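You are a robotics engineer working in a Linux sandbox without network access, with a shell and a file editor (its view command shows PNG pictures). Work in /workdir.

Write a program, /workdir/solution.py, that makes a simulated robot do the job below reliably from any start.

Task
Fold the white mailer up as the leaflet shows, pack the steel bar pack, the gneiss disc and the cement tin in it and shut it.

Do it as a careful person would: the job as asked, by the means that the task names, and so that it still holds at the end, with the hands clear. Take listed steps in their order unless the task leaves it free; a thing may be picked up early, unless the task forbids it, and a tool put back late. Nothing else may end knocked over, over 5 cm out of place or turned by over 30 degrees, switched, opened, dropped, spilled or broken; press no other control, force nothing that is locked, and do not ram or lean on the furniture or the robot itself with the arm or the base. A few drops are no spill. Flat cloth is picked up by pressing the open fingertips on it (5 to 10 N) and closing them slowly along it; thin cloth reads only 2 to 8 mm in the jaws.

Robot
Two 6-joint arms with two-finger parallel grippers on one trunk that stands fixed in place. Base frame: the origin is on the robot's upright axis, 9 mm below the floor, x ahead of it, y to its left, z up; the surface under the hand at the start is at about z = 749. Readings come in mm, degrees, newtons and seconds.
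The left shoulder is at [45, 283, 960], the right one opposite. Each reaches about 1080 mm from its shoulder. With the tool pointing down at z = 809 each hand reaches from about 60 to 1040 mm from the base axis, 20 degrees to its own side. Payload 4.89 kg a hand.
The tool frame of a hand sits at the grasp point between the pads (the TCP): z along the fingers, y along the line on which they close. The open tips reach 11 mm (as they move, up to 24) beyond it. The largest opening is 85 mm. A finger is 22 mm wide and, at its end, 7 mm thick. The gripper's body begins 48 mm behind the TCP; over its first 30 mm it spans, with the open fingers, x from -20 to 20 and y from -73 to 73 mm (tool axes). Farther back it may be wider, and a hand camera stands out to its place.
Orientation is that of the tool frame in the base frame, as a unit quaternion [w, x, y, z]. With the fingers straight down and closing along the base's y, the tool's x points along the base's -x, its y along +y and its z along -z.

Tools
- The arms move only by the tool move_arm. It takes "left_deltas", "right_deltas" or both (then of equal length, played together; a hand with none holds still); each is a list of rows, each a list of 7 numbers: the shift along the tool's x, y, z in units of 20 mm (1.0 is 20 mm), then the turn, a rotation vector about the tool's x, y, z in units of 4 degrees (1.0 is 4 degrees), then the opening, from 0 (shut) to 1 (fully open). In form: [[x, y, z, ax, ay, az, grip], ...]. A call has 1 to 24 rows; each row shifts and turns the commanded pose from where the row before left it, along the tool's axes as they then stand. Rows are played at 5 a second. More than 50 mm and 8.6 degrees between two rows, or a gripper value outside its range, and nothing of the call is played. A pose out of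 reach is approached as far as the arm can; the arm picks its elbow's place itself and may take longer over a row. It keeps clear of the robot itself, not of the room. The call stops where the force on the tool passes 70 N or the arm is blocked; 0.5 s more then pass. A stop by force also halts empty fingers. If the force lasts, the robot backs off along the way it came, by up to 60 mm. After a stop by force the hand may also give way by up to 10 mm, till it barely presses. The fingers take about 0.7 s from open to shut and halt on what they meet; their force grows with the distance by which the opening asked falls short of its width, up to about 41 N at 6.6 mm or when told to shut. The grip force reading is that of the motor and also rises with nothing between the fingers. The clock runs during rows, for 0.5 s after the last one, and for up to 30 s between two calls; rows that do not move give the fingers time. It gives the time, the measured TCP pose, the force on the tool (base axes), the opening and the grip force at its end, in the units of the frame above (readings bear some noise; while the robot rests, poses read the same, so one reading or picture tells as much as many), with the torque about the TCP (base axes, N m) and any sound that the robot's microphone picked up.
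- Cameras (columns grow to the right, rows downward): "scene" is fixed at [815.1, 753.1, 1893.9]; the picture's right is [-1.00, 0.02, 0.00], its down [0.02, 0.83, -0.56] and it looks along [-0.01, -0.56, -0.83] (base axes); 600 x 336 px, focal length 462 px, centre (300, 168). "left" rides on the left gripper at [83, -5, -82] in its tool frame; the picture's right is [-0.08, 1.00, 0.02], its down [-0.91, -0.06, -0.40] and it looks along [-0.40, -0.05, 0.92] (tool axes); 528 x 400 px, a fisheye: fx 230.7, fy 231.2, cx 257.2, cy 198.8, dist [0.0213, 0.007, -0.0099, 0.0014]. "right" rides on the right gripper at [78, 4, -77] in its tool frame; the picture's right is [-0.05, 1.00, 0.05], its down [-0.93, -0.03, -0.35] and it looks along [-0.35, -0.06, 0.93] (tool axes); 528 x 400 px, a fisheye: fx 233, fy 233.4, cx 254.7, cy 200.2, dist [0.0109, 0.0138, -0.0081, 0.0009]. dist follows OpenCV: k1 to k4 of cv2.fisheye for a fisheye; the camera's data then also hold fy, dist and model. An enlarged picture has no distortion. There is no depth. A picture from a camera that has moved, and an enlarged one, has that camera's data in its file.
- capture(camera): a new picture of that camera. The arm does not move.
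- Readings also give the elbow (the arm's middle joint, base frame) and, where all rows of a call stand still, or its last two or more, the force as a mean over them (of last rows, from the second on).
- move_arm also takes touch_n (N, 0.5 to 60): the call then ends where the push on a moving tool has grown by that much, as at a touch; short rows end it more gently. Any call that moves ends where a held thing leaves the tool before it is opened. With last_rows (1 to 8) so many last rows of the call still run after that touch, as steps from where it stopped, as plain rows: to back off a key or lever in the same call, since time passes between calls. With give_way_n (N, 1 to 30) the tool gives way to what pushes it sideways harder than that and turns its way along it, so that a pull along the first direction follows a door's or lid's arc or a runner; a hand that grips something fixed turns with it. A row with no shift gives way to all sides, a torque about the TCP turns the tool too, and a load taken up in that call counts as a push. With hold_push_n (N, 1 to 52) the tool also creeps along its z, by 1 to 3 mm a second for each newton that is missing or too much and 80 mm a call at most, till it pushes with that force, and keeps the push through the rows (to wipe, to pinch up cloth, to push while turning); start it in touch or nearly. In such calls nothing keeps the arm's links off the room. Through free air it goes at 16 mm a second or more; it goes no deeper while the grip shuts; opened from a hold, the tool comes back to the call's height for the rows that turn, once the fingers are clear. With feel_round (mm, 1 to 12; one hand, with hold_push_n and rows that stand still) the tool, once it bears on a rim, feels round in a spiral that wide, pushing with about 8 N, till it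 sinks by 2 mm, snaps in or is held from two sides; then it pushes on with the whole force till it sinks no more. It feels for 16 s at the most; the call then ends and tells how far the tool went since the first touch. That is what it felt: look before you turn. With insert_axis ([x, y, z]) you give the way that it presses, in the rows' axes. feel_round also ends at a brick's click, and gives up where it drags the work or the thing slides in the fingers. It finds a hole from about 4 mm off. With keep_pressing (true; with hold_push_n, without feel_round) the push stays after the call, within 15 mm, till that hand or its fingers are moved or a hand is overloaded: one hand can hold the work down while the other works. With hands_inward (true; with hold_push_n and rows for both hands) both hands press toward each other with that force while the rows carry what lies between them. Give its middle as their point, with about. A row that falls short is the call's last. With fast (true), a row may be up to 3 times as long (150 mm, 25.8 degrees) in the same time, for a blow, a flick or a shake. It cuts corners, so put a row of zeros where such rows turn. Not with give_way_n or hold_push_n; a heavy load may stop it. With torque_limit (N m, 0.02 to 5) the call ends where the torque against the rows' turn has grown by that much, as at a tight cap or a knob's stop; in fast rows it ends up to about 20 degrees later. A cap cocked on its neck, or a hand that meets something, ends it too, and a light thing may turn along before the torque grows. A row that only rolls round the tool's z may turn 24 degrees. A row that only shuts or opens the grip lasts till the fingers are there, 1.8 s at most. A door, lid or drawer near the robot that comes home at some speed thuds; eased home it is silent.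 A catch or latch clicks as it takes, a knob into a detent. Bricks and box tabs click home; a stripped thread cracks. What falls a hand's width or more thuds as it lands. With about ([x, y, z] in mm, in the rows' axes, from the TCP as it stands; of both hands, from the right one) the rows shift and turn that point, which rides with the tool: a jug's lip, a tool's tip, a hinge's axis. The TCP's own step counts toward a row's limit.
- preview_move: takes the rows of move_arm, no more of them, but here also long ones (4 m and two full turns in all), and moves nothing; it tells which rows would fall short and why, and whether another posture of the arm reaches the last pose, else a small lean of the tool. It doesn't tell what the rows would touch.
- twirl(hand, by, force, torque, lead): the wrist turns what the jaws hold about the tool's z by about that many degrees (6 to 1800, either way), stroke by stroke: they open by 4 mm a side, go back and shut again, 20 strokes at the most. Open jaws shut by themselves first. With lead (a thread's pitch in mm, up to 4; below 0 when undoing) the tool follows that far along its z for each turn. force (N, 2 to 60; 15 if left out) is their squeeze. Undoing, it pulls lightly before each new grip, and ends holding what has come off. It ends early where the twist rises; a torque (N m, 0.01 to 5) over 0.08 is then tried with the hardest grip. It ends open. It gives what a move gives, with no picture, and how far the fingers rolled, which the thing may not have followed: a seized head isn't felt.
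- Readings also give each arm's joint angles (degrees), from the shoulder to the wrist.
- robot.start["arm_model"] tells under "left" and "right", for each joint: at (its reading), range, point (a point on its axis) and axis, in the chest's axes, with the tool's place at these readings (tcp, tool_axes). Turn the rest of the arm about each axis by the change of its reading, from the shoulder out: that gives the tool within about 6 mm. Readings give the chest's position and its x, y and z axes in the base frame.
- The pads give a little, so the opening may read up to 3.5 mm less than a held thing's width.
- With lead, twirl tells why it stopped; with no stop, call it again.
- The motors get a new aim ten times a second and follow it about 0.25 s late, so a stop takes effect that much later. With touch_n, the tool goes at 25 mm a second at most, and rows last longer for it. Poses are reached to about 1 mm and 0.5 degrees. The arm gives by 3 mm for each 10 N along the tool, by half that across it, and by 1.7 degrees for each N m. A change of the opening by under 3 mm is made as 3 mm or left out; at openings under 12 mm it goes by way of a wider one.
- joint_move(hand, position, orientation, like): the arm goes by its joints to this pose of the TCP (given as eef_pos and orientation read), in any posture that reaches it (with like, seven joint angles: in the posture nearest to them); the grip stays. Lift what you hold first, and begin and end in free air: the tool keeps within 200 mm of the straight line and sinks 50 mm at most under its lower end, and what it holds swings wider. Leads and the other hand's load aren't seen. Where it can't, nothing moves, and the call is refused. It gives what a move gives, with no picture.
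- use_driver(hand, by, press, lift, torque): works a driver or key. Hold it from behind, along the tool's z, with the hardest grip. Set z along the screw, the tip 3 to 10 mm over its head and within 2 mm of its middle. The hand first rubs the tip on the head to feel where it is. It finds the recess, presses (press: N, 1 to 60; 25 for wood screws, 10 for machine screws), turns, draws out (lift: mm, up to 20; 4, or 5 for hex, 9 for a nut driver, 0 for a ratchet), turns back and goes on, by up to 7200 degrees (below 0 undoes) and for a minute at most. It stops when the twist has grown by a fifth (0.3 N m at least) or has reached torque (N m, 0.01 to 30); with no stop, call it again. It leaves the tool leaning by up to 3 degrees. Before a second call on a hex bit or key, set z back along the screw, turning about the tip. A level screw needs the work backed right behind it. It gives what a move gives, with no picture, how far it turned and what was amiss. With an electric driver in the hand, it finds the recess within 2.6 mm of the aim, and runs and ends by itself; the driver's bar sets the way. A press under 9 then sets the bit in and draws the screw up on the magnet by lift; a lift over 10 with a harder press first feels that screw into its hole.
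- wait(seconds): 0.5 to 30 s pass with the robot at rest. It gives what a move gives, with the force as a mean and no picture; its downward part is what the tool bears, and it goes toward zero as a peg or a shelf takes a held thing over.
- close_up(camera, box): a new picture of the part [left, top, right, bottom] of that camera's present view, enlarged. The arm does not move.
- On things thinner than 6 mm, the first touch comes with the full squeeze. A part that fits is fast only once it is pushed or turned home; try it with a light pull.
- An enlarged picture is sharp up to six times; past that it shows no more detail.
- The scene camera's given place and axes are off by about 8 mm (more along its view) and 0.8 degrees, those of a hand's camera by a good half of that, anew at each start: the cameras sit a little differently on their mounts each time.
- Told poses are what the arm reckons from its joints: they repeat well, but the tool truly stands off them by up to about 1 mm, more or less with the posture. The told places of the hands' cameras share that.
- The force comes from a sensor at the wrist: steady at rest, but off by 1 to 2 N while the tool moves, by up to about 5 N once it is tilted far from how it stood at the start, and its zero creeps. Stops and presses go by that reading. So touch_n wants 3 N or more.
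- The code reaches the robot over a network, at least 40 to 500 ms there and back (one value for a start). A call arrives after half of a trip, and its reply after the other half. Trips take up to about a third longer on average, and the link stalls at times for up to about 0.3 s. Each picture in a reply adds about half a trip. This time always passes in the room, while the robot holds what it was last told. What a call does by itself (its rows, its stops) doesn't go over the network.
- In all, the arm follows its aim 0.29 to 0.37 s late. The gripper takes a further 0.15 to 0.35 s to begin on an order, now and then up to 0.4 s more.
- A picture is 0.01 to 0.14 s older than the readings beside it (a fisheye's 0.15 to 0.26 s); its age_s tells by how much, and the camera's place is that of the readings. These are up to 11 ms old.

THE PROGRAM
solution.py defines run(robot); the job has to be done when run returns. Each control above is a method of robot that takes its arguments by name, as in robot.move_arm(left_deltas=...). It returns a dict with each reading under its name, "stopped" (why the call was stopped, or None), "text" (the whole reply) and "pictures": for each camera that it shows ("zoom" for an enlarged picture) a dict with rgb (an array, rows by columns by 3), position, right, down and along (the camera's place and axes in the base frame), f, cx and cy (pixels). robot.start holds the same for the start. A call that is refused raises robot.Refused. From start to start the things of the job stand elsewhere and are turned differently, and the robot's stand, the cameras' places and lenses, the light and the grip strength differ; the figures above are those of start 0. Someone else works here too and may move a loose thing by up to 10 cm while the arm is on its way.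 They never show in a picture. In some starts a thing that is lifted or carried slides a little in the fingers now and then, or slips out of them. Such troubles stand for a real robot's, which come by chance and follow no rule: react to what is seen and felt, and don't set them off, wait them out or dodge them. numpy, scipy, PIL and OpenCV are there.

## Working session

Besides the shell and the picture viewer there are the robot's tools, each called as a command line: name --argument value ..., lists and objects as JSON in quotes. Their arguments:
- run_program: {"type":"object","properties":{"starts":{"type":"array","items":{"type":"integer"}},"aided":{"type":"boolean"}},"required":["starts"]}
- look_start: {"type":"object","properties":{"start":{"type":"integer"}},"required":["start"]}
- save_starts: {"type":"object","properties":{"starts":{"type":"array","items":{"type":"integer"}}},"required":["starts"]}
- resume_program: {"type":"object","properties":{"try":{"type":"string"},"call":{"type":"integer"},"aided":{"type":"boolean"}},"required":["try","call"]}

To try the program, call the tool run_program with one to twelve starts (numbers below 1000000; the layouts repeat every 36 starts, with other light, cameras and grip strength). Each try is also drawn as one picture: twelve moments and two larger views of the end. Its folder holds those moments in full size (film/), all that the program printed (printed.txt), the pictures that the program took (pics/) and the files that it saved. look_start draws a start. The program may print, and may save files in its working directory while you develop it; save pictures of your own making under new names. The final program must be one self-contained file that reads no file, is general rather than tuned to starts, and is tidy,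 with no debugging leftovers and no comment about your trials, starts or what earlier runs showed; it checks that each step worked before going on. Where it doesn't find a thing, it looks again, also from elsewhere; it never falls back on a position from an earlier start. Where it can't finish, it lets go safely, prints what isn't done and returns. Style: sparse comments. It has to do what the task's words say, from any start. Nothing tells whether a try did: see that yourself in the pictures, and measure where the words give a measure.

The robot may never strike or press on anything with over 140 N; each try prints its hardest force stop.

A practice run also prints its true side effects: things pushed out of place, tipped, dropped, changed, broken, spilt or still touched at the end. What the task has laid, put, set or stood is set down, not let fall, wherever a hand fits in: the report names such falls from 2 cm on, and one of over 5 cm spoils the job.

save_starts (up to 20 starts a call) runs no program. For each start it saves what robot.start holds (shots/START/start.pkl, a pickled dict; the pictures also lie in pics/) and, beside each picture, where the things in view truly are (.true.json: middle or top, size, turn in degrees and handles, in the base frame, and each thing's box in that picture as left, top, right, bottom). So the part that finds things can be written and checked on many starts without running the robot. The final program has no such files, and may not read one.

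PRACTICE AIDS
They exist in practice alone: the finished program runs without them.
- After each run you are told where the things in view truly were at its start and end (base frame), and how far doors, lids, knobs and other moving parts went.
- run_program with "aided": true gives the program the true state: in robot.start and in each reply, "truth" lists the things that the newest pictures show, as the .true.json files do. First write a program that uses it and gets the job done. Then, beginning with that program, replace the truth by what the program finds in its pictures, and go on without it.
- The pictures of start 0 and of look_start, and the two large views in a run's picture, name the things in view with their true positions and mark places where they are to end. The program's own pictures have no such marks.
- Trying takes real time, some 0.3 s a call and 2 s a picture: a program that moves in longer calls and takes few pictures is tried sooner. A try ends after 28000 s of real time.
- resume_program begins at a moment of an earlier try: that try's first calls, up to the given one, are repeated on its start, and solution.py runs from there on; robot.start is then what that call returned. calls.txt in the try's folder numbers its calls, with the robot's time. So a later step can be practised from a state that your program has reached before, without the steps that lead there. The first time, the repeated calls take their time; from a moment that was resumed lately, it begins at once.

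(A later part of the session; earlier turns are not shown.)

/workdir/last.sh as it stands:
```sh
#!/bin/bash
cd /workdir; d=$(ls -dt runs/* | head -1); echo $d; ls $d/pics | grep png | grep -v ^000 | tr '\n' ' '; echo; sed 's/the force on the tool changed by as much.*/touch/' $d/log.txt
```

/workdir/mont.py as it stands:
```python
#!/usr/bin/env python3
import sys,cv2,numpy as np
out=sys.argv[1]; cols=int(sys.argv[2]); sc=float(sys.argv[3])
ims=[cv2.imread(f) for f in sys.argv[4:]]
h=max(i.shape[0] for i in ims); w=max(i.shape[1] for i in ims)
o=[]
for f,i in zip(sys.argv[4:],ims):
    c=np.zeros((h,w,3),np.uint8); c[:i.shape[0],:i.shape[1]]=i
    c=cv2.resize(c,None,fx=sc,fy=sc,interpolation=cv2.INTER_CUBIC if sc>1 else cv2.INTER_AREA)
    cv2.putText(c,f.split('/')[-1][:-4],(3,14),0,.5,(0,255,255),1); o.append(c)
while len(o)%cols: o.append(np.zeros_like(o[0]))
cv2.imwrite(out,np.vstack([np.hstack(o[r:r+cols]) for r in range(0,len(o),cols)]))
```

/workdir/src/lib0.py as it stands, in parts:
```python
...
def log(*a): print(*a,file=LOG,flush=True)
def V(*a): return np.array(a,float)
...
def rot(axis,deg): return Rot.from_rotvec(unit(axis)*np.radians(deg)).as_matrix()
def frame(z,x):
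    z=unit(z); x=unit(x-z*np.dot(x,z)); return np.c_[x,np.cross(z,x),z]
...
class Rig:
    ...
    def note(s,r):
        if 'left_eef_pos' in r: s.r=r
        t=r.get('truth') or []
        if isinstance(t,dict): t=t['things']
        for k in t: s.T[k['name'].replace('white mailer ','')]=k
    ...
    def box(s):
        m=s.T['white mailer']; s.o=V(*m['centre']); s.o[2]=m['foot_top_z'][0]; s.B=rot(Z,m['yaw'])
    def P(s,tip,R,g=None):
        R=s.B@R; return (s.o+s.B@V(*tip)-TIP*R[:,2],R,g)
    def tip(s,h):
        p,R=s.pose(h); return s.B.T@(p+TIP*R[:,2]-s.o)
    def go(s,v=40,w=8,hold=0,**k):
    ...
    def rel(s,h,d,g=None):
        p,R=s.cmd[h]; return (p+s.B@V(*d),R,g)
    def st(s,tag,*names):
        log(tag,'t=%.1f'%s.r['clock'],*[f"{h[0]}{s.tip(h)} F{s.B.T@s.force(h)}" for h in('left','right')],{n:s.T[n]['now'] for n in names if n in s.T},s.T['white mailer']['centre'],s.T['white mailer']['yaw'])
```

run_program --starts '[0]' --aided true

```text
start 0: the program ran to its end; ended at 41 s after 24 calls; force stops 0; side effects: sp box is still touched; picture: runs/005_start0/film.png
truly, at the start (base frame, mm): white mailer middle [732.0, 113.0, 751.0], turned -128.0 degrees; steel bar pack middle [1037.0, 122.0, 758.0], turned 152.0 degrees; white mailer inside top [735.0, 111.0, 752.0], turned -128.0 degrees; gneiss disc middle [630.0, -230.0, 759.0], turned 66.0 degrees; cement tin middle [521.0, -98.0, 758.0], turned 52.0 degrees; white mailer front wall middle [659.0, 170.0, 751.0], turned to 0.0 degrees (shut 90.0, open 0.0); white mailer right front ear middle [582.0, 69.0, 751.0], turned to -0.0 degrees (shut 90.0, open 0.0); white mailer right inner wall middle [607.0, -48.0, 751.0], turned to 0.0 degrees (shut 90.0, open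 0.0); white mailer right wall top middle [628.0, -21.0, 751.0], turned to 0.0 degrees (shut 90.0, open 0.0); white mailer left front ear middle [737.0, 270.0, 751.0], turned to -0.0 degrees (shut 90.0, open 0.0); white mailer right outer wall middle [649.0, 7.0, 751.0], turned to 0.0 degrees (shut 90.0, open 0.0); white mailer right back ear middle [727.0, -43.0, 751.0], turned to 0.0 degrees (shut 90.0, open 0.0); white mailer left outer wall middle [815.0, 220.0, 751.0], turned to 0.0 degrees (shut 90.0, open 0.0); white mailer right lid wing middle [808.0, -91.0, 751.0], turned to 0.0 degrees (shut 90.0, open 0.0); white mailer left wall top middle [836.0, 248.0, 751.0], turned to 0.0 degrees (shut 90.0, open 0.0); white mailer back wall middle [806.0, 56.0, 751.0], turned to -0.0 degrees (shut 90.0, open 0.0)
truly, at the end (base frame, mm): white mailer middle [736.0, 120.0, 751.0], turned -128.0 degrees; steel bar pack middle [1037.0, 122.0, 758.0], turned 152.0 degrees; white mailer inside top [739.0, 118.0, 752.0], turned -128.0 degrees; gneiss disc middle [630.0, -230.0, 759.0], turned 66.0 degrees; cement tin middle [521.0, -98.0, 758.0], turned 52.0 degrees; white mailer right outer wall middle [653.0, 13.0, 751.0], turned to 0.0 degrees (shut 90.0, open 0.0); white mailer back wall middle [809.0, 63.0, 751.0], turned to 0.0 degrees (shut 90.0, open 0.0); white mailer right back ear middle [730.0, -37.0, 751.0], turned to 0.0 degrees (shut 90.0, open 0.0); white mailer left front ear middle [741.0, 277.0, 751.0], turned to 0.0 degrees (shut 90.0, open 0.0); white mailer right wall top middle [632.0, -14.0, 751.0], turned to -0.0 degrees (shut 90.0, open 0.0); white mailer front wall middle [662.0, 177.0, 751.0], turned to 0.0 degrees (shut 90.0, open 0.0);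 white mailer right front ear middle [585.0, 76.0, 751.0], turned to 0.0 degrees (shut 90.0, open 0.0); white mailer right inner wall middle [611.0, -41.0, 751.0], turned to -0.0 degrees (shut 90.0, open 0.0); white mailer right lid wing middle [812.0, -85.0, 751.0], turned to 0.0 degrees (shut 90.0, open 0.0); white mailer lid middle [882.0, 7.0, 751.0], turned to -0.0 degrees (shut 90.0, open 0.0); white mailer left outer wall middle [818.0, 227.0, 751.0], turned to 0.1 degrees (shut 90.0, open 0.0)
truly, parts that move: white mailer front wall turns from 90 (shut) to 0 (open) degrees: 0 at the start, 0 to 0 on the way, 0 at the end; white mailer right front ear turns from 90 (shut) to 0 (open) degrees: -0 at the start, -0 to -0 on the way, 0 at the end; white mailer right inner wall turns from 90 (shut) to 0 (open) degrees: 0 at the start, 0 to 0 on the way, -0 at the end; white mailer right wall top turns from 90 (shut) to 0 (open) degrees: 0 at the start, 0 to 0 on the way, -0 at the end; white mailer left front ear turns from 90 (shut) to 0 (open) degrees: -0 at the start, -0 to -0 on the way, 0 at the end; white mailer right outer wall turns from 90 (shut) to 0 (open) degrees: 0 at the start, 0 to 0 on the way, 0 at the end; white mailer right back ear turns from 90 (shut) to 0 (open) degrees: 0 at the start, 0 to 0 on the way, 0 at the end; white mailer left outer wall turns from 90 (shut) to 0 (open) degrees: 0 at the start, 0 to 5.5 on the way, 0.1 at the end
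```

```bash
/workdir/last.sh
```

```text
runs/005_start0
002_left.png 024_zoom.png 025_left.png 030_left.png 
STOP None
press t=5.5 l[-254.8   -0.8   10.8] F[-0.4  0.4  0.3] r[42.6 22.8  8.4] F[11.   2.9 25.8] {} [735.0, 119.0, 751.0] -128.0
STOP stopped in row 9 (left hand): touch
table t=7.9 l[-255.     0.4    0.4] F[-0.1 -0.3  1.4] r[42.1 22.7  8.4] F[12.   2.7 27.5] {} [735.0, 119.0, 751.0] -128.0
up.5 t=10.2 l[-250.5   -0.7    0.3] F[-0.5 -0.3  1.4] r[42.  22.8  8.4] F[11.1  2.8 27.7] {} [735.0, 119.0, 751.0] -128.0
STOP stopped in row 6 (left hand): touch
edge t=12.1 l[-246.5   -0.5    0.6] F[-2.9  0.8  0. ] r[41.7 22.8  8.1] F[11.2  2.5 27.5] {'left outer wall': 0.1, 'left wall top': -0.0, 'left inner wall': -0.0} [735.0, 119.0, 751.0] -128.0
push t=13.5 l[-246.5   -0.5    0.4] F[-3.6 -0.8  0.2] r[41.7 22.8  8.1] F[11.1  2.7 27.5] {'left outer wall': 0.0, 'left wall top': -0.0, 'left inner wall': -0.0} [735.0, 119.0, 751.0] -128.0
push t=15.0 l[-246.5   -0.6    0.4] F[-3.9 -0.9  0.1] r[41.7 22.8  8.1] F[11.   2.5 27.7] {'left outer wall': 0.0, 'left wall top': -0.0, 'left inner wall': -0.0} [735.0, 119.0, 751.0] -128.0
lift t=16.6 l[-246.1   -0.6    3.9] F[-5.3  1.2 -0.4] r[41.6 22.7  8.1] F[10.8  2.4 27.4] {'left outer wall': 0.8, 'left wall top': 0.7, 'left inner wall': 0.6} [735.0, 119.0, 751.0] -128.0
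lift t=18.2 l[-246.2   -0.7    6. ] F[-3.7 -0.3 -0.1] r[41.6 22.7  8.1] F[10.7  2.8 27.4] {'left outer wall': 1.5, 'left wall top': 1.0, 'left inner wall': 0.9} [735.0, 119.0, 751.0] -128.0
lift t=19.8 l[-245.8   -0.7    8.9] F[-4.  -0.4 -0.5] r[41.5 22.7  8.1] F[10.4  2.4 27.3] {'left outer wall': 2.0, 'left wall top': 1.8, 'left inner wall': 1.7} [735.0, 119.0, 751.0] -128.0
lift t=21.4 l[-245.4   -0.9   12. ] F[-5.5  0.   0.4] r[41.5 22.7  8.1] F[10.6  2.7 27.2] {'left outer wall': 2.0, 'left wall top': 3.3, 'left inner wall': 3.1} [735.0, 119.0, 751.0] -128.0
lift t=23.1 l[-245.1   -0.8   15.5] F[-4.9 -0.4  0.3] r[41.5 22.7  8.1] F[10.1  2.7 27.5] {'left outer wall': 2.6, 'left wall top': 4.2, 'left inner wall': 4.0} [735.0, 119.0, 751.0] -128.0
lift t=24.7 l[-244.4   -0.7   18. ] F[-4.6  0.3  0.2] r[41.5 22.7  8.1] F[10.1  2.5 27.2] {'left outer wall': 2.6, 'left wall top': 5.4, 'left inner wall': 5.2} [735.0, 120.0, 751.0] -128.0
lift t=26.3 l[-243.7   -0.8   21.6] F[-5.4  0.4  0.8] r[41.4 22.7  8.1] F[10.1  2.7 27.7] {'left outer wall': 3.3, 'left wall top': 6.3, 'left inner wall': 6.0} [735.0, 120.0, 751.0] -128.0
lift t=27.9 l[-242.9   -0.9   24.6] F[-5.5  0.4  0.4] r[41.4 22.7  8.1] F[10.3  2.4 27.5] {'left outer wall': 3.9, 'left wall top': 7.1, 'left inner wall': 6.8} [735.0, 120.0, 751.0] -128.0
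lift t=29.5 l[-242.3   -0.7   27.4] F[-5.5  0.3  0.3] r[41.4 22.7  8.1] F[10.2  2.5 27.7] {'left outer wall': 4.8, 'left wall top': 7.6, 'left inner wall': 7.3} [735.0, 120.0, 751.0] -128.0
lift t=31.1 l[-241.4   -0.9   30.4] F[-4.8  0.1  0.8] r[41.4 22.7  8.1] F[10.3  2.4 27.4] {'left outer wall': 5.5, 'left wall top': 8.2, 'left inner wall': 7.8} [735.0, 120.0, 751.0] -128.0
pic t=31.1 l[-241.4   -0.9   30.4] F[-4.8  0.1  0.8] r[41.4 22.7  8.1] F[10.3  2.4 27.4] {'left outer wall': 5.5, 'left wall top': 8.2, 'left inner wall': 7.8} [735.0, 120.0, 751.0] -128.0
pic t=31.1 l[-241.4   -0.9   30.4] F[-4.8  0.1  0.8] r[41.4 22.7  8.1] F[10.3  2.4 27.4] {'left outer wall': 5.5, 'left wall top': 8.2, 'left inner wall': 7.8} [735.0, 120.0, 751.0] -128.0
release t=34.7 l[-259.6   -0.2   29.3] F[ 0.6  0.1 -0.2] r[41.2 22.7  8.1] F[ 9.8  2.4 27.2] {'left outer wall': 0.1, 'left wall top': -0.1, 'left inner wall': 0.0} [735.0, 120.0, 751.0] -128.0
under t=41.1 l[ -87.2 -135.4   71.2] F[-0.4 -1.4 -1. ] r[40.5 22.6  8.3] F[ 9.1  3.6 29.1] {'front wall': 0.0} [736.0, 120.0, 751.0] -128.0
```

```bash
cd /workdir; d=runs/005_start0; ls $d/film; ./mont.py /tmp/m.png 2 1.3 $d/pics/002_left.png $d/pics/024_zoom.png $d/pics/025_left.png $(ls $d/film/* | tail -1)
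```

```text
00_0s.png
01_6s.png
02_6s.png
03_12s.png
04_18s.png
05_18s.png
06_25s.png
07_25s.png
08_31s.png
09_40s.png
10_40s.png
11_41s.png
```

View /tmp/m.png

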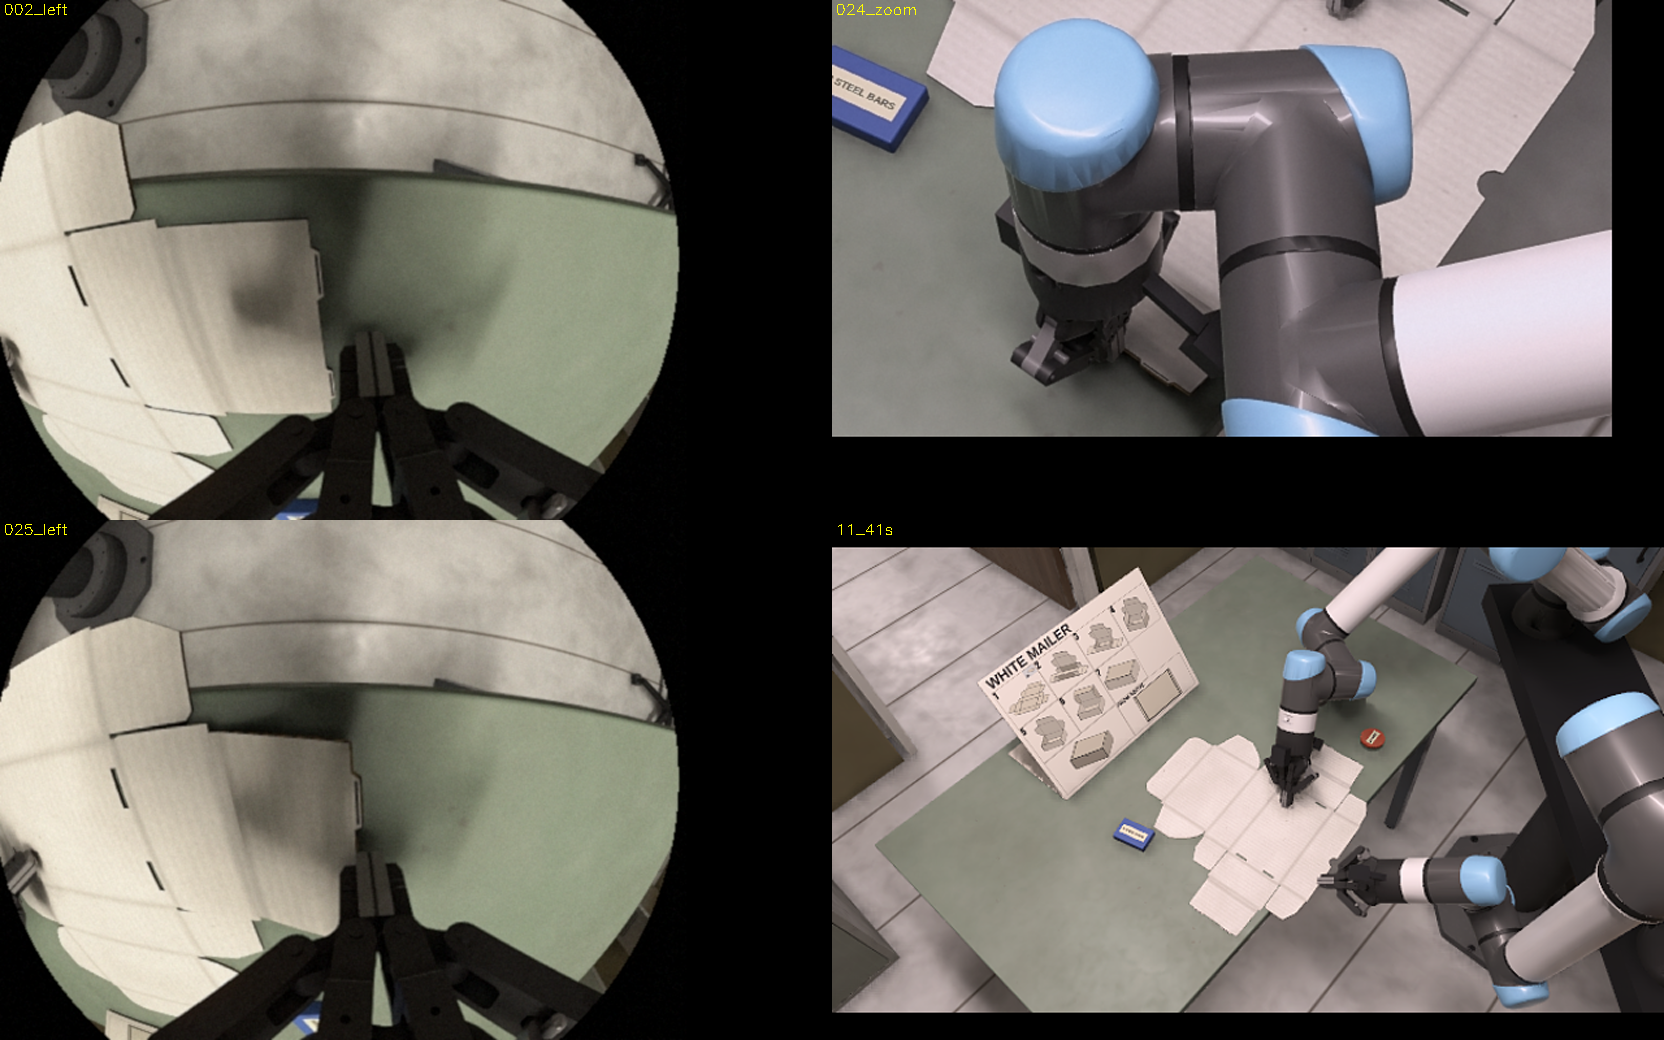

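```bash
cd /workdir
cat > src/e1.py <<'E'
def run(robot):
    g=Rig(robot); g.box()
    RH=frame(V(-.6,-.4,-1),V(1,0,0))
    RL=frame(-Z,-Y)
    x=-50
    g.go(right=[g.P((70,40,120),RH,0),g.P((70,40,13),RH)],left=[g.P((x,-145,120),RL,0),g.P((x,-145,-3),RL)])
    g.note(robot.capture(camera='left'))
    g.go(right=[g.rel('right',(0,0,0))],hold=4,hold_push_n=35,keep_pressing=True,insert_axis=list(RH.T@-Z)); g.st('press')
    N=('front wall',)
    g.go(left=[g.rel('left',(0,20,0))],v=1.5,touch_n=3); g.st('edge',*N)
    g.box()
    def at(th,r,lean,up=0):
        R=rot(X,lean)@RL
        t=np.radians(th); p=V(x,-61.5-r*np.cos(t)-1.5*np.sin(t),1.5+r*np.sin(t)-1.5*np.cos(t))
        return g.P(p+11*R[:,0]+up*R[:,2],R)
    g.go(left=[at(th,61.5,th*.9,3) for th in range(0,35,5)],v=4,hold=2); g.st('lift',*N)
    def release():
        g.go(left=[g.P((x,-150,max(6,g.tip('left')[2])),rot(X,30)@RL)],v=10,hold=2); g.st('  release',*N)
    release()
    if g.T['front wall']['now']<12:
        g.go(left=[g.P((x,-145,-3),RL)]+[at(th,61,th*.9,3) for th in range(0,35,5)],v=4,hold=2); g.st('lift',*N)
        g.go(left=[at(th,61,30,3) for th in range(35,61,5)],v=4,hold=2); g.st('lift',*N)
        release()
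    for goal in (75,90,90,110,130,150):
        a=g.T['front wall']['now']
        path=[at(a-2,70,30,8)]+[at(th,62,30,8) if th<60 else at(th,50,30) for th in np.linspace(a,goal,12)]
        g.go(left=path,v=12,hold=3); g.st('fold %d'%goal,*N)
        if goal==110:
            g.note(robot.wait(seconds=10)); g.st('held',*N)
        g.go(left=path[::-1],v=12,hold=2); g.st('  release',*N)
        if goal in(110,150):
            g.note(robot.wait(seconds=10)); g.st('  wait',*N)
    log(g.r['text'])
E
cat src/lib0.py src/e1.py > solution.py
```

```text
(no output)
```

run_program --starts '[0]' --aided true

```text
start 0: the program ran to its end; ended at 106 s after 24 calls; force stops 0; side effects: sp box is still touched; picture: runs/006_start0/film.png
truly, at the start (base frame, mm): white mailer middle [732.0, 113.0, 751.0], turned -128.0 degrees; steel bar pack middle [1037.0, 122.0, 758.0], turned 152.0 degrees; white mailer inside top [735.0, 111.0, 752.0], turned -128.0 degrees; gneiss disc middle [630.0, -230.0, 759.0], turned 66.0 degrees; cement tin middle [521.0, -98.0, 758.0], turned 52.0 degrees; white mailer front wall middle [659.0, 170.0, 751.0], turned to 0.0 degrees (shut 90.0, open 0.0); white mailer right front ear middle [582.0, 69.0, 751.0], turned to -0.0 degrees (shut 90.0, open 0.0); white mailer right inner wall middle [607.0, -48.0, 751.0], turned to 0.0 degrees (shut 90.0, open 0.0); white mailer right wall top middle [628.0, -21.0, 751.0], turned to 0.0 degrees (shut 90.0, open 0.0); white mailer left front ear middle [737.0, 270.0, 751.0], turned to -0.0 degrees (shut 90.0, open 0.0); white mailer right outer wall middle [649.0, 7.0, 751.0], turned to 0.0 degrees (shut 90.0, open 0.0); white mailer right back ear middle [727.0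, -43.0, 751.0], turned to 0.0 degrees (shut 90.0, open 0.0); white mailer left outer wall middle [815.0, 220.0, 751.0], turned to 0.0 degrees (shut 90.0, open 0.0); white mailer right lid wing middle [808.0, -91.0, 751.0], turned to 0.0 degrees (shut 90.0, open 0.0); white mailer left wall top middle [836.0, 248.0, 751.0], turned to 0.0 degrees (shut 90.0, open 0.0); white mailer back wall middle [806.0, 56.0, 751.0], turned to -0.0 degrees (shut 90.0, open 0.0)
truly, at the end (base frame, mm): white mailer middle [742.0, 112.0, 751.0], turned -132.0 degrees; steel bar pack middle [1037.0, 122.0, 758.0], turned 152.0 degrees; white mailer inside top [745.0, 109.0, 752.0], turned -132.0 degrees; gneiss disc middle [630.0, -230.0, 759.0], turned 66.0 degrees; cement tin middle [521.0, -98.0, 758.0], turned 52.0 degrees; white mailer right back ear middle [724.0, -44.0, 751.0], turned to 0.0 degrees (shut 90.0, open 0.0); white mailer right outer wall middle [651.0, 12.0, 751.0], turned to 0.0 degrees (shut 90.0, open 0.0); white mailer front wall middle [690.0, 159.0, 781.0], turned to 72.6 degrees (shut 90.0, open 0.0); white mailer back wall middle [811.0, 49.0, 751.0], turned to 0.0 degrees (shut 90.0, open 0.0); white mailer right wall top middle [628.0, -14.0, 751.0], turned to -0.0 degrees (shut 90.0, open 0.0); white mailer left front ear middle [776.0, 254.0, 779.0], turned to -1.0 degrees (shut 90.0, open 0.0); white mailer right front ear middle [604.0, 66.0, 779.0], turned to -1.0 degrees (shut 90.0, open 0.0); white mailer right inner wall middle [604.0, -39.0, 751.0], turned to -0.0 degrees (shut 90.0, open 0.0); white mailer right lid wing middle [801.0, -99.0, 751.0], turned to 0.0 degrees (shut 90.0, open 0.0); white mailer lid middle [878.0, -13.0, 751.0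], turned to -0.0 degrees (shut 90.0, open 0.0); white mailer left outer wall middle [834.0, 211.0, 751.0], turned to -0.0 degrees (shut 90.0, open 0.0)
truly, parts that move: white mailer front wall turns from 90 (shut) to 0 (open) degrees: 0 at the start, 0 to 137.7 on the way, 72.6 at the end; white mailer right front ear turns from 90 (shut) to 0 (open) degrees: -0 at the start, -5.8 to -0 on the way, -1 at the end; white mailer right inner wall turns from 90 (shut) to 0 (open) degrees: 0 at the start, 0 to 0 on the way, -0 at the end; white mailer right wall top turns from 90 (shut) to 0 (open) degrees: 0 at the start, 0 to 0 on the way, -0 at the end; white mailer left front ear turns from 90 (shut) to 0 (open) degrees: -0 at the start, -5.8 to -0 on the way, -1 at the end; white mailer right outer wall turns from 90 (shut) to 0 (open) degrees: 0 at the start, 0 to 0 on the way, 0 at the end; white mailer right back ear turns from 90 (shut) to 0 (open) degrees: 0 at the start, 0 to 0 on the way, 0 at the end; white mailer left outer wall turns from 90 (shut) to 0 (open) degrees: 0 at the start, 0 to 0 on the way, -0 at the end
```

```bash
/workdir/last.sh
```

```text
runs/006_start0
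002_left.png 
STOP None
press t=5.2 l[ -49.4 -145.1   -2.7] F[-0.  -0.1  0.1] r[70.3 39.9  8.3] F[ 7.5 -4.4 34.3] {} [732.0, 114.0, 751.0] -128.0
STOP stopped in row 9 (left hand): touch
edge t=7.5 l[ -49.9 -136.3   -3.1] F[-0.2 -1.4  1.1] r[70.2 40.   8.3] F[ 7.4 -4.6 36.1] {'front wall': -0.0} [732.0, 114.0, 751.0] -128.0
lift t=11.7 l[ -50.8 -123.4   23. ] F[-0.8 -0.8 -0.5] r[70.6 41.   8.2] F[ 6.9 -3.5 36.2] {'front wall': 0.7} [734.0, 113.0, 751.0] -128.0
  release t=13.6 l[ -50.4 -149.5   22.8] F[-0.6  0.1 -0.4] r[70.5 41.1  8.2] F[ 6.8 -3.5 36. ] {'front wall': 0.7} [734.0, 113.0, 751.0] -128.0
lift t=18.8 l[ -50.6 -123.7   22.7] F[-0.2 -0.7 -0.3] r[70.3 41.4  8.2] F[ 5.6 -2.8 35.6] {'front wall': 0.4} [735.0, 113.0, 751.0] -129.0
lift t=22.4 l[ -50.8 -101.2   45.1] F[-0.8 -1.  -0.4] r[70.3 41.4  8.2] F[ 5.4 -2.7 35.4] {'front wall': 0.4} [735.0, 113.0, 751.0] -129.0
  release t=24.6 l[ -50.6 -149.7   45. ] F[-0.4 -0.2 -0.4] r[70.2 41.5  8.3] F[ 5.6 -2.8 35.4] {'front wall': 0.4} [735.0, 113.0, 751.0] -129.0
fold 75 t=29.6 l[-51.3 -87.1  42.6] F[-3.7 -5.4 -1.3] r[69.4 42.6  8.1] F[ 2.5  0.5 34.9] {'front wall': 63.0} [740.0, 112.0, 751.0] -131.0
  release t=33.5 l[ -50.6 -137.1  -15.3] F[-0.2 -0.3  0.1] r[69.3 42.6  8.2] F[ 2.6  0.3 34.6] {'front wall': 30.5} [740.0, 112.0, 751.0] -131.0
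fold 90 t=38.1 l[-50.6 -73.1  45.1] F[-1.1 -5.1  1.3] r[69.2 42.8  8.2] F[ 2.   0.9 34.4] {'front wall': 76.2} [741.0, 112.0, 751.0] -132.0
  release t=41.9 l[ -50.2 -128.8   20. ] F[-0.6 -0.4 -0.1] r[69.2 42.8  8.2] F[ 1.6  0.7 34.5] {'front wall': 37.9} [741.0, 112.0, 751.0] -132.0
fold 90 t=45.9 l[-50.5 -73.7  44.5] F[-0.8 -4.8  0.3] r[69.2 43.   8.2] F[ 1.6  1.2 34.5] {'front wall': 75.0} [742.0, 112.0, 751.0] -132.0
  release t=49.7 l[ -50.8 -124.    27.5] F[-0.5 -0.  -0.4] r[69.1 42.9  8.2] F[ 1.9  1.2 34.8] {'front wall': 39.8} [742.0, 112.0, 751.0] -132.0
fold 110 t=53.7 l[-50.8 -56.1  43.4] F[ 0.5 -4.7  2.7] r[69.1 43.1  8.2] F[ 1.4  1.3 34.4] {'front wall': 94.9} [742.0, 112.0, 751.0] -132.0
held t=64.3 l[-51.1 -55.9  43.2] F[ 0.  -4.1  2.6] r[69.1 43.   8.2] F[ 1.1  1.5 34.3] {'front wall': 95.0} [742.0, 112.0, 751.0] -132.0
  release t=68.2 l[ -50.8 -123.3   29.4] F[-0.3  0.2 -0.5] r[69.  43.   8.2] F[ 1.4  1.  34.5] {'front wall': 54.9} [742.0, 112.0, 751.0] -132.0
  wait t=78.8 l[ -50.7 -123.2   29.5] F[-0.5 -0.3 -0.3] r[69.  43.   8.2] F[ 1.4  1.  34.3] {'front wall': 54.9} [742.0, 112.0, 751.0] -132.0
fold 130 t=83.0 l[-51.  -40.8  36. ] F[-0.6 -3.4  4. ] r[69.  43.1  8.2] F[ 1.4  1.2 34.2] {'front wall': 115.6} [742.0, 112.0, 751.0] -132.0
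  release t=86.8 l[ -50.7 -110.3   42.8] F[-0.4 -0.7 -0.5] r[69.1 43.1  8.4] F[ 1.5  1.3 34.3] {'front wall': 61.8} [742.0, 112.0, 751.0] -132.0
fold 150 t=91.0 l[-50.8 -29.1  24.3] F[ 1.7 -4.5  7.8] r[69.1 43.1  8.4] F[ 0.6  2.  33.8] {'front wall': 137.7} [742.0, 112.0, 751.0] -132.0
  release t=95.1 l[ -50.8 -104.    47.4] F[-0.8 -0.1 -0.5] r[69.1 43.1  8.4] F[ 1.   1.4 34.3] {'front wall': 72.7} [742.0, 112.0, 751.0] -132.0
  wait t=105.7 l[ -50.7 -104.    47.4] F[-0.8 -0.3 -0.4] r[69.1 43.1  8.4] F[ 1.2  1.6 34.5] {'front wall': 72.6} [742.0, 112.0, 751.0] -132.0
clock: 105.7
left_eef_pos: [671.9, 225.5, 817.2]
left_orientation: [0.243, 0.313, 0.914, -0.087]
left_wrist_force: [0.2, 0.8, -0.4]
left_mean force: [0.24, 0.49, -0.37]
left_wrist_torque: [-0.06, -0.02, -0.06]
left_grip_width: 0.0
left_grip_force: 30.5
left_joint angles: [-1.6, 31.4, 0.0, 117.7, 172.8, 71.3, -35.4]
left_elbow: [281.9, 419.1, 1322.8]
right_eef_pos: [722.2, 18.7, 776.6]
right_orientation: [0.15, -0.375, 0.871, 0.278]
right_wrist_force: [0.5, -1.9, 34.5]
right_mean force: [0.4, -1.89, 34.39]
right_still pressing with: 35
right_wrist_torque: [0.28, 0.26, 0.05]
right_grip_width: 0.0
right_grip_force: 32.8
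right_joint angles: [13.5, 51.0, 0.0, 84.8, 149.2, 55.4, -28.9]
right_elbow: [379.2, -336.0, 1228.0]
chest position: [-0.6, -0.1, 960.1]
chest axes: [[1.0, 0.0, 0.0008], [0.0, 1.0, 0.0], [-0.0008, 0.0, 1.0]]
```

```bash
cd /workdir; cat > src/e1.py <<'E'
def run(robot):
    g=Rig(robot); g.box()
    RH=frame(V(0,-.5,-1),V(0,-1,0))
    RL=frame(-Z,-Y)
    x=-25
    g.go(right=[g.P((20,50,120),RH,1),g.P((20,50,5),RH)],left=[g.P((x,-175,120),rot(X,30)@RL,0)])
    g.note(robot.capture(camera='left'))
    g.go(right=[g.rel('right',(0,0,0))],hold=4,hold_push_n=35,keep_pressing=True,insert_axis=list(RH.T@-Z)); g.st('press')
    N=('front wall',)
    def at(th,r,lean,up=0):
        R=rot(X,lean)@RL
        t=np.radians(th); p=V(x,-61.5-r*np.cos(t)-1.5*np.sin(t),1.5+r*np.sin(t)-1.5*np.cos(t))
        return g.P(p+11*R[:,0]+up*R[:,2],R)
    t0=time.time()
    for goal,wait in ((120,0),(120,0),(120,0),(120,0),(120,5),(120,10),(120,30),(120,60),(145,0),(145,30),(165,0)):
        a=g.T['front wall']['now']
        path=[at(a-4,80,35,8),at(a-4,70,35,8)]+[at(th,60,35,8) if th<55 else at(th,50,35) for th in np.linspace(a,goal,14)]
        g.go(left=path,v=25,hold=2); g.st('fold %d'%goal,*N)
        w=wait
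        while w>0:
            t=time.time(); g.note(robot.wait(seconds=min(w,30))); w-=30; g.st('held %.0f'%(time.time()-t),*N)
        g.go(left=[at(th,50,35) if th>55 else at(th,62,35,8) for th in np.linspace(goal,45,8)],v=25,hold=2); g.st('  release',*N)
        if wait==60:
            g.note(robot.wait(seconds=20)); g.st('  wait',*N)
        g.box()
    log(time.time()-t0)
E
cat src/lib0.py src/e1.py > solution.py
```

```text
(no output)
```

run_program --starts '[0]' --aided true

```text
start 0: the program ran to its end; ended at 249 s after 32 calls; force stops 0; side effects: sp box is still touched; sp box back is still touched; picture: runs/007_start0/film.png
truly, at the start (base frame, mm): white mailer middle [732.0, 113.0, 751.0], turned -128.0 degrees; steel bar pack middle [1037.0, 122.0, 758.0], turned 152.0 degrees; white mailer inside top [735.0, 111.0, 752.0], turned -128.0 degrees; gneiss disc middle [630.0, -230.0, 759.0], turned 66.0 degrees; cement tin middle [521.0, -98.0, 758.0], turned 52.0 degrees; white mailer front wall middle [659.0, 170.0, 751.0], turned to 0.0 degrees (shut 90.0, open 0.0); white mailer right front ear middle [582.0, 69.0, 751.0], turned to -0.0 degrees (shut 90.0, open 0.0); white mailer right inner wall middle [607.0, -48.0, 751.0], turned to 0.0 degrees (shut 90.0, open 0.0); white mailer right wall top middle [628.0, -21.0, 751.0], turned to 0.0 degrees (shut 90.0, open 0.0); white mailer left front ear middle [737.0, 270.0, 751.0], turned to -0.0 degrees (shut 90.0, open 0.0); white mailer right outer wall middle [649.0, 7.0, 751.0], turned to 0.0 degrees (shut 90.0, open 0.0); white mailer right back ear middle [727.0, -43.0, 751.0], turned to 0.0 degrees (shut 90.0, open 0.0); white mailer left outer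 wall middle [815.0, 220.0, 751.0], turned to 0.0 degrees (shut 90.0, open 0.0); white mailer right lid wing middle [808.0, -91.0, 751.0], turned to 0.0 degrees (shut 90.0, open 0.0); white mailer left wall top middle [836.0, 248.0, 751.0], turned to 0.0 degrees (shut 90.0, open 0.0); white mailer back wall middle [806.0, 56.0, 751.0], turned to -0.0 degrees (shut 90.0, open 0.0)
truly, at the end (base frame, mm): white mailer middle [746.0, 110.0, 763.0], turned -133.0 degrees; steel bar pack middle [1037.0, 122.0, 758.0], turned 152.0 degrees; white mailer inside top [749.0, 107.0, 763.0], turned -133.0 degrees; gneiss disc middle [630.0, -230.0, 759.0], turned 66.0 degrees; cement tin middle [521.0, -98.0, 758.0], turned 52.0 degrees; white mailer back wall middle [814.0, 47.0, 751.0], turned to 11.3 degrees (shut 90.0, open 0.0); white mailer front wall middle [682.0, 169.0, 791.0], turned to 20.1 degrees (shut 90.0, open 0.0); white mailer left front ear middle [769.0, 262.0, 790.0], turned to -0.0 degrees (shut 90.0, open 0.0); white mailer right back ear middle [726.0, -45.0, 751.0], turned to 1.0 degrees (shut 90.0, open 0.0); white mailer right outer wall middle [655.0, 11.0, 764.0], turned to 2.8 degrees (shut 90.0, open 0.0); white mailer lid middle [881.0, -15.0, 751.0], turned to -0.0 degrees (shut 90.0, open 0.0); white mailer left back ear middle [899.0, 142.0, 751.0], turned to 0.1 degrees (shut 90.0, open 0.0); white mailer right wall top middle [631.0, -15.0, 766.0], turned to -0.0 degrees (shut 90.0, open 0.0); white mailer right lid wing middle [803.0, -100.0, 751.0], turned to 0.1 degrees (shut 90.0, open 0.0); white mailer right front ear middle [596.0, 75.0, 790.0], turned to -0.0 degrees (shut 90.0, open 0.0); white mailer left outer wall middle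 [838.0, 209.0, 764.0], turned to 2.4 degrees (shut 90.0, open 0.0)
truly, parts that move: white mailer front wall turns from 90 (shut) to 0 (open) degrees: 0 at the start, 0 to 37.7 on the way, 20.1 at the end; white mailer right front ear turns from 90 (shut) to 0 (open) degrees: -0 at the start, -0 to -0 on the way, -0 at the end; white mailer right inner wall turns from 90 (shut) to 0 (open) degrees: 0 at the start, 0 to 0 on the way, 0 at the end; white mailer right wall top turns from 90 (shut) to 0 (open) degrees: 0 at the start, 0 to 0 on the way, -0 at the end; white mailer left front ear turns from 90 (shut) to 0 (open) degrees: -0 at the start, -0 to -0 on the way, -0 at the end; white mailer right outer wall turns from 90 (shut) to 0 (open) degrees: 0 at the start, 0 to 5.3 on the way, 2.8 at the end; white mailer right back ear turns from 90 (shut) to 0 (open) degrees: 0 at the start, 0 to 1 on the way, 1 at the end; white mailer left outer wall turns from 90 (shut) to 0 (open) degrees: 0 at the start, 0 to 5 on the way, 2.4 at the end
```

```bash
/workdir/last.sh
```

```text
runs/007_start0
002_left.png 
STOP None
press t=5.4 l[ -24.4 -175.4  120.8] F[-0.2 -0.4 -0.1] r[19.8 50.  -4.4] F[ 7.4 -5.  32.4] {} [732.0, 113.0, 751.0] -128.0
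fold 120 t=10.8 l[-24.7 -47.9  39.8] F[-0.5 -4.7  0.1] r[19.8 58.2 -5.1] F[ 3.4 12.5 33.6] {'front wall': 37.7} [748.0, 106.0, 775.0] -132.0
  release t=14.6 l[ -25.7 -111.4   30.9] F[-0.7 -1.1 -0.3] r[20.2 57.7 -5.1] F[ 4.1 11.2 33.7] {'front wall': 19.2} [744.0, 109.0, 758.0] -131.0
fold 120 t=19.2 l[-25.7 -49.   39.6] F[ -1.  -10.8   0.4] r[21.1 47.5 -4.8] F[ 4.2 12.7 35.8] {'front wall': 34.4} [749.0, 105.0, 779.0] -132.0
  release t=22.0 l[ -25.4 -111.3   31.4] F[-0.4 -0.6  0.2] r[21.6 46.9 -5.5] F[ 3.5  9.9 36.3] {'front wall': 20.4} [745.0, 109.0, 762.0] -132.0
fold 120 t=26.6 l[-25.7 -48.7  39.9] F[ -0.9 -10.2   0.5] r[21.  47.2 -4.8] F[ 3.8 14.  36.3] {'front wall': 33.7} [750.0, 105.0, 780.0] -132.0
  release t=29.5 l[ -25.2 -111.2   31.6] F[-1.1 -1.  -0.3] r[21.6 46.4 -5.5] F[ 2.8 11.8 36.2] {'front wall': 20.3} [745.0, 109.0, 763.0] -132.0
fold 120 t=34.1 l[-25.7 -48.5  39.3] F[ -0.7 -10.    0.5] r[20.9 47.6 -4.9] F[ 1.6 13.9 35.1] {'front wall': 34.2} [750.0, 105.0, 780.0] -132.0
  release t=36.9 l[ -25.3 -110.7   31.7] F[-0.8 -0.6 -0.2] r[21.6 46.6 -5.5] F[ 2.5 10.8 35.3] {'front wall': 20.3} [745.0, 109.0, 763.0] -132.0
fold 120 t=41.5 l[-25.4 -48.1  38.9] F[-1.1 -9.5  0.5] r[20.8 47.1 -4.7] F[ 1.7 13.6 36.1] {'front wall': 34.1} [750.0, 105.0, 780.0] -132.0
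held 8 t=47.4 l[-25.4 -48.   38.8] F[-1.  -9.4  0.5] r[20.8 47.1 -4.7] F[ 1.3 14.  36.2] {'front wall': 34.1} [750.0, 105.0, 780.0] -132.0
  release t=50.2 l[ -25.9 -110.6   31.2] F[-1.  -0.7  0. ] r[22.  46.6 -5.3] F[ 3.4 10.2 36.2] {'front wall': 20.2} [745.0, 109.0, 763.0] -132.0
fold 120 t=54.8 l[-25.4 -47.6  38.8] F[ -1.4 -10.    0.3] r[20.6 47.3 -4.9] F[ 0.9 12.8 34.6] {'front wall': 34.2} [750.0, 105.0, 780.0] -132.0
held 16 t=65.4 l[-25.3 -47.6  38.7] F[-1.1 -9.4  0.5] r[20.7 47.2 -4.9] F[ 1.1 12.3 34.8] {'front wall': 34.2} [750.0, 105.0, 780.0] -132.0
  release t=68.3 l[ -25.7 -110.5   31.5] F[-0.9 -0.4 -0.1] r[21.9 46.4 -5.4] F[ 4.   9.4 35. ] {'front wall': 20.3} [745.0, 109.0, 763.0] -132.0
fold 120 t=72.9 l[-25.8 -47.6  38.9] F[-1.9 -9.7  0.3] r[20.6 47.1 -5.1] F[ 0.6 12.1 34.5] {'front wall': 34.1} [750.0, 105.0, 780.0] -132.0
held 45 t=103.5 l[-25.7 -47.6  38.8] F[-1.2 -9.7  0. ] r[20.7 46.9 -5.2] F[ 1.1 11.6 34.4] {'front wall': 34.1} [750.0, 105.0, 780.0] -132.0
  release t=106.3 l[ -25.5 -110.4   30.7] F[-0.2 -0.4 -0.3] r[21.7 46.4 -5.6] F[ 3.9  8.6 34.9] {'front wall': 20.3} [745.0, 109.0, 763.0] -132.0
fold 120 t=110.9 l[-25.7 -47.5  38.6] F[-0.7 -9.2 -0.1] r[20.9 46.9 -5.1] F[ 0.9 12.1 34.5] {'front wall': 34.2} [751.0, 105.0, 780.0] -132.0
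held 44 t=141.6 l[-25.6 -47.4  38.5] F[-0.6 -8.7 -0.7] r[20.8 46.7 -5.1] F[ 1.1 11.5 35. ] {'front wall': 34.2} [750.0, 105.0, 780.0] -132.0
held 41 t=172.2 l[-25.6 -47.3  38.5] F[-0.6 -8.6 -0.4] r[21.  46.6 -5.2] F[ 2.1 11.4 34.9] {'front wall': 34.2} [750.0, 105.0, 780.0] -132.0
  release t=175.0 l[ -25.7 -109.9   31. ] F[-0.9 -0.7 -0.4] r[21.8 46.2 -5.7] F[ 3.9  8.9 34.7] {'front wall': 20.4} [746.0, 109.0, 763.0] -132.0
  wait t=195.6 l[ -25.6 -109.9   31.1] F[-0.8 -1.  -0.5] r[21.7 46.  -5.7] F[ 4.   8.2 34.9] {'front wall': 20.4} [746.0, 109.0, 763.0] -132.0
fold 145 t=200.2 l[-26.2 -32.9  24.9] F[ -0.6 -14.1   1.3] r[21.2 46.2 -4.6] F[ 3.6 12.7 35. ] {'front wall': 31.4} [752.0, 104.0, 783.0] -133.0
  release t=203.1 l[ -25.5 -110.2   30.3] F[-0.7 -0.5 -0.4] r[22.8 45.3 -6. ] F[ 3.8  9.1 34. ] {'front wall': 20.2} [746.0, 109.0, 763.0] -132.0
fold 145 t=207.7 l[-26.2 -32.6  24.5] F[ -0.6 -14.4   1. ] r[21.1 46.6 -4.5] F[ 3.4 13.7 36.2] {'front wall': 31.4} [753.0, 104.0, 783.0] -133.0
held 43 t=238.3 l[-26.1 -32.5  24.3] F[ -1.1 -12.7   0.4] r[21.  46.6 -4.5] F[ 3.5 13.4 36.3] {'front wall': 31.4} [753.0, 104.0, 783.0] -133.0
  release t=241.1 l[ -25.9 -110.3   30.3] F[-0.3 -0.4  0.2] r[22.5 45.5 -5.8] F[ 3.9  9.1 34.6] {'front wall': 20.0} [746.0, 110.0, 763.0] -133.0
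fold 165 t=245.7 l[-25.8 -24.5   8.9] F[ -0.2 -12.9   0.8] r[21.2 47.7 -4.5] F[ 4.  13.3 36. ] {'front wall': 28.9} [753.0, 104.0, 783.0] -133.0
  release t=248.6 l[ -25.6 -110.9   30. ] F[-0.1 -0.1 -0.1] r[22.3 46.6 -5.9] F[ 3.2  8.7 34.2] {'front wall': 20.1} [746.0, 110.0, 763.0] -133.0
378.65559911727905
```

```bash
cd /workdir; sed -i 's/(20,50,/(10,8,/g; s/x=-25/x=-10/; s/((120,0),(120,0),(120,0),(120,0),(120,5),(120,10),(120,30),(120,60),(145,0),(145,30),(165,0))/((120,0),(120,0),(120,0),(120,5),(120,10),(120,30),(145,0),(145,15),(165,0))/; s/wait==60/wait==30/; s/seconds=20/seconds=5/' src/e1.py; cat src/lib0.py src/e1.py > solution.py
```

```text
(no output)
```

run_program --starts '[0]' --aided true

```text
start 0: the program ran to its end; ended at 142 s after 26 calls; force stops 0; side effects: sp box is still touched; picture: runs/008_start0/film.png
truly, at the start (base frame, mm): white mailer middle [732.0, 113.0, 751.0], turned -128.0 degrees; steel bar pack middle [1037.0, 122.0, 758.0], turned 152.0 degrees; white mailer inside top [735.0, 111.0, 752.0], turned -128.0 degrees; gneiss disc middle [630.0, -230.0, 759.0], turned 66.0 degrees; cement tin middle [521.0, -98.0, 758.0], turned 52.0 degrees; white mailer front wall middle [659.0, 170.0, 751.0], turned to 0.0 degrees (shut 90.0, open 0.0); white mailer right front ear middle [582.0, 69.0, 751.0], turned to -0.0 degrees (shut 90.0, open 0.0); white mailer right inner wall middle [607.0, -48.0, 751.0], turned to 0.0 degrees (shut 90.0, open 0.0); white mailer right wall top middle [628.0, -21.0, 751.0], turned to 0.0 degrees (shut 90.0, open 0.0); white mailer left front ear middle [737.0, 270.0, 751.0], turned to -0.0 degrees (shut 90.0, open 0.0); white mailer right outer wall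 middle [649.0, 7.0, 751.0], turned to 0.0 degrees (shut 90.0, open 0.0); white mailer right back ear middle [727.0, -43.0, 751.0], turned to 0.0 degrees (shut 90.0, open 0.0); white mailer left outer wall middle [815.0, 220.0, 751.0], turned to 0.0 degrees (shut 90.0, open 0.0); white mailer right lid wing middle [808.0, -91.0, 751.0], turned to 0.0 degrees (shut 90.0, open 0.0); white mailer left wall top middle [836.0, 248.0, 751.0], turned to 0.0 degrees (shut 90.0, open 0.0); white mailer back wall middle [806.0, 56.0, 751.0], turned to -0.0 degrees (shut 90.0, open 0.0)
truly, at the end (base frame, mm): white mailer middle [734.0, 113.0, 751.0], turned -128.0 degrees; steel bar pack middle [1037.0, 122.0, 758.0], turned 152.0 degrees; white mailer inside top [738.0, 111.0, 752.0], turned -128.0 degrees; gneiss disc middle [630.0, -230.0, 759.0], turned 66.0 degrees; cement tin middle [521.0, -98.0, 758.0], turned 52.0 degrees; white mailer front wall middle [685.0, 152.0, 782.0], turned to 88.2 degrees (shut 90.0, open 0.0); white mailer back wall middle [808.0, 56.0, 751.0], turned to 0.0 degrees (shut 90.0, open 0.0); white mailer left front ear middle [749.0, 258.0, 781.0], turned to -32.5 degrees (shut 90.0, open 0.0); white mailer right outer wall middle [651.0, 7.0, 751.0], turned to 0.0 degrees (shut 90.0, open 0.0); white mailer right back ear middle [728.0, -44.0, 751.0], turned to 0.0 degrees (shut 90.0, open 0.0); white mailer right front ear middle [598.0, 64.0, 781.0], turned to -32.5 degrees (shut 90.0, open 0.0); white mailer left outer wall middle [817.0, 220.0, 751.0], turned to 0.0 degrees (shut 90.0, open 0.0); white mailer left back ear middle [885.0, 157.0, 751.0], turned to 0.0 degrees (shut 90.0, open 0.0); white mailer right wall top middle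 [630.0, -21.0, 751.0], turned to -0.0 degrees (shut 90.0, open 0.0); white mailer lid middle [880.0, 0.0, 751.0], turned to -0.0 degrees (shut 90.0, open 0.0); white mailer left wall top middle [839.0, 247.0, 751.0], turned to -0.0 degrees (shut 90.0, open 0.0)
truly, parts that move: white mailer front wall turns from 90 (shut) to 0 (open) degrees: 0 at the start, 0 to 152.4 on the way, 88.2 at the end; white mailer right front ear turns from 90 (shut) to 0 (open) degrees: -0 at the start, -46 to -0 on the way, -32.5 at the end; white mailer right inner wall turns from 90 (shut) to 0 (open) degrees: 0 at the start, 0 to 0 on the way, 0 at the end; white mailer right wall top turns from 90 (shut) to 0 (open) degrees: 0 at the start, 0 to 0 on the way, -0 at the end; white mailer left front ear turns from 90 (shut) to 0 (open) degrees: -0 at the start, -46 to -0 on the way, -32.5 at the end; white mailer right outer wall turns from 90 (shut) to 0 (open) degrees: 0 at the start, 0 to 0 on the way, 0 at the end; white mailer right back ear turns from 90 (shut) to 0 (open) degrees: 0 at the start, 0 to 0 on the way, 0 at the end; white mailer left outer wall turns from 90 (shut) to 0 (open) degrees: 0 at the start, 0 to 0 on the way, 0 at the end
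```

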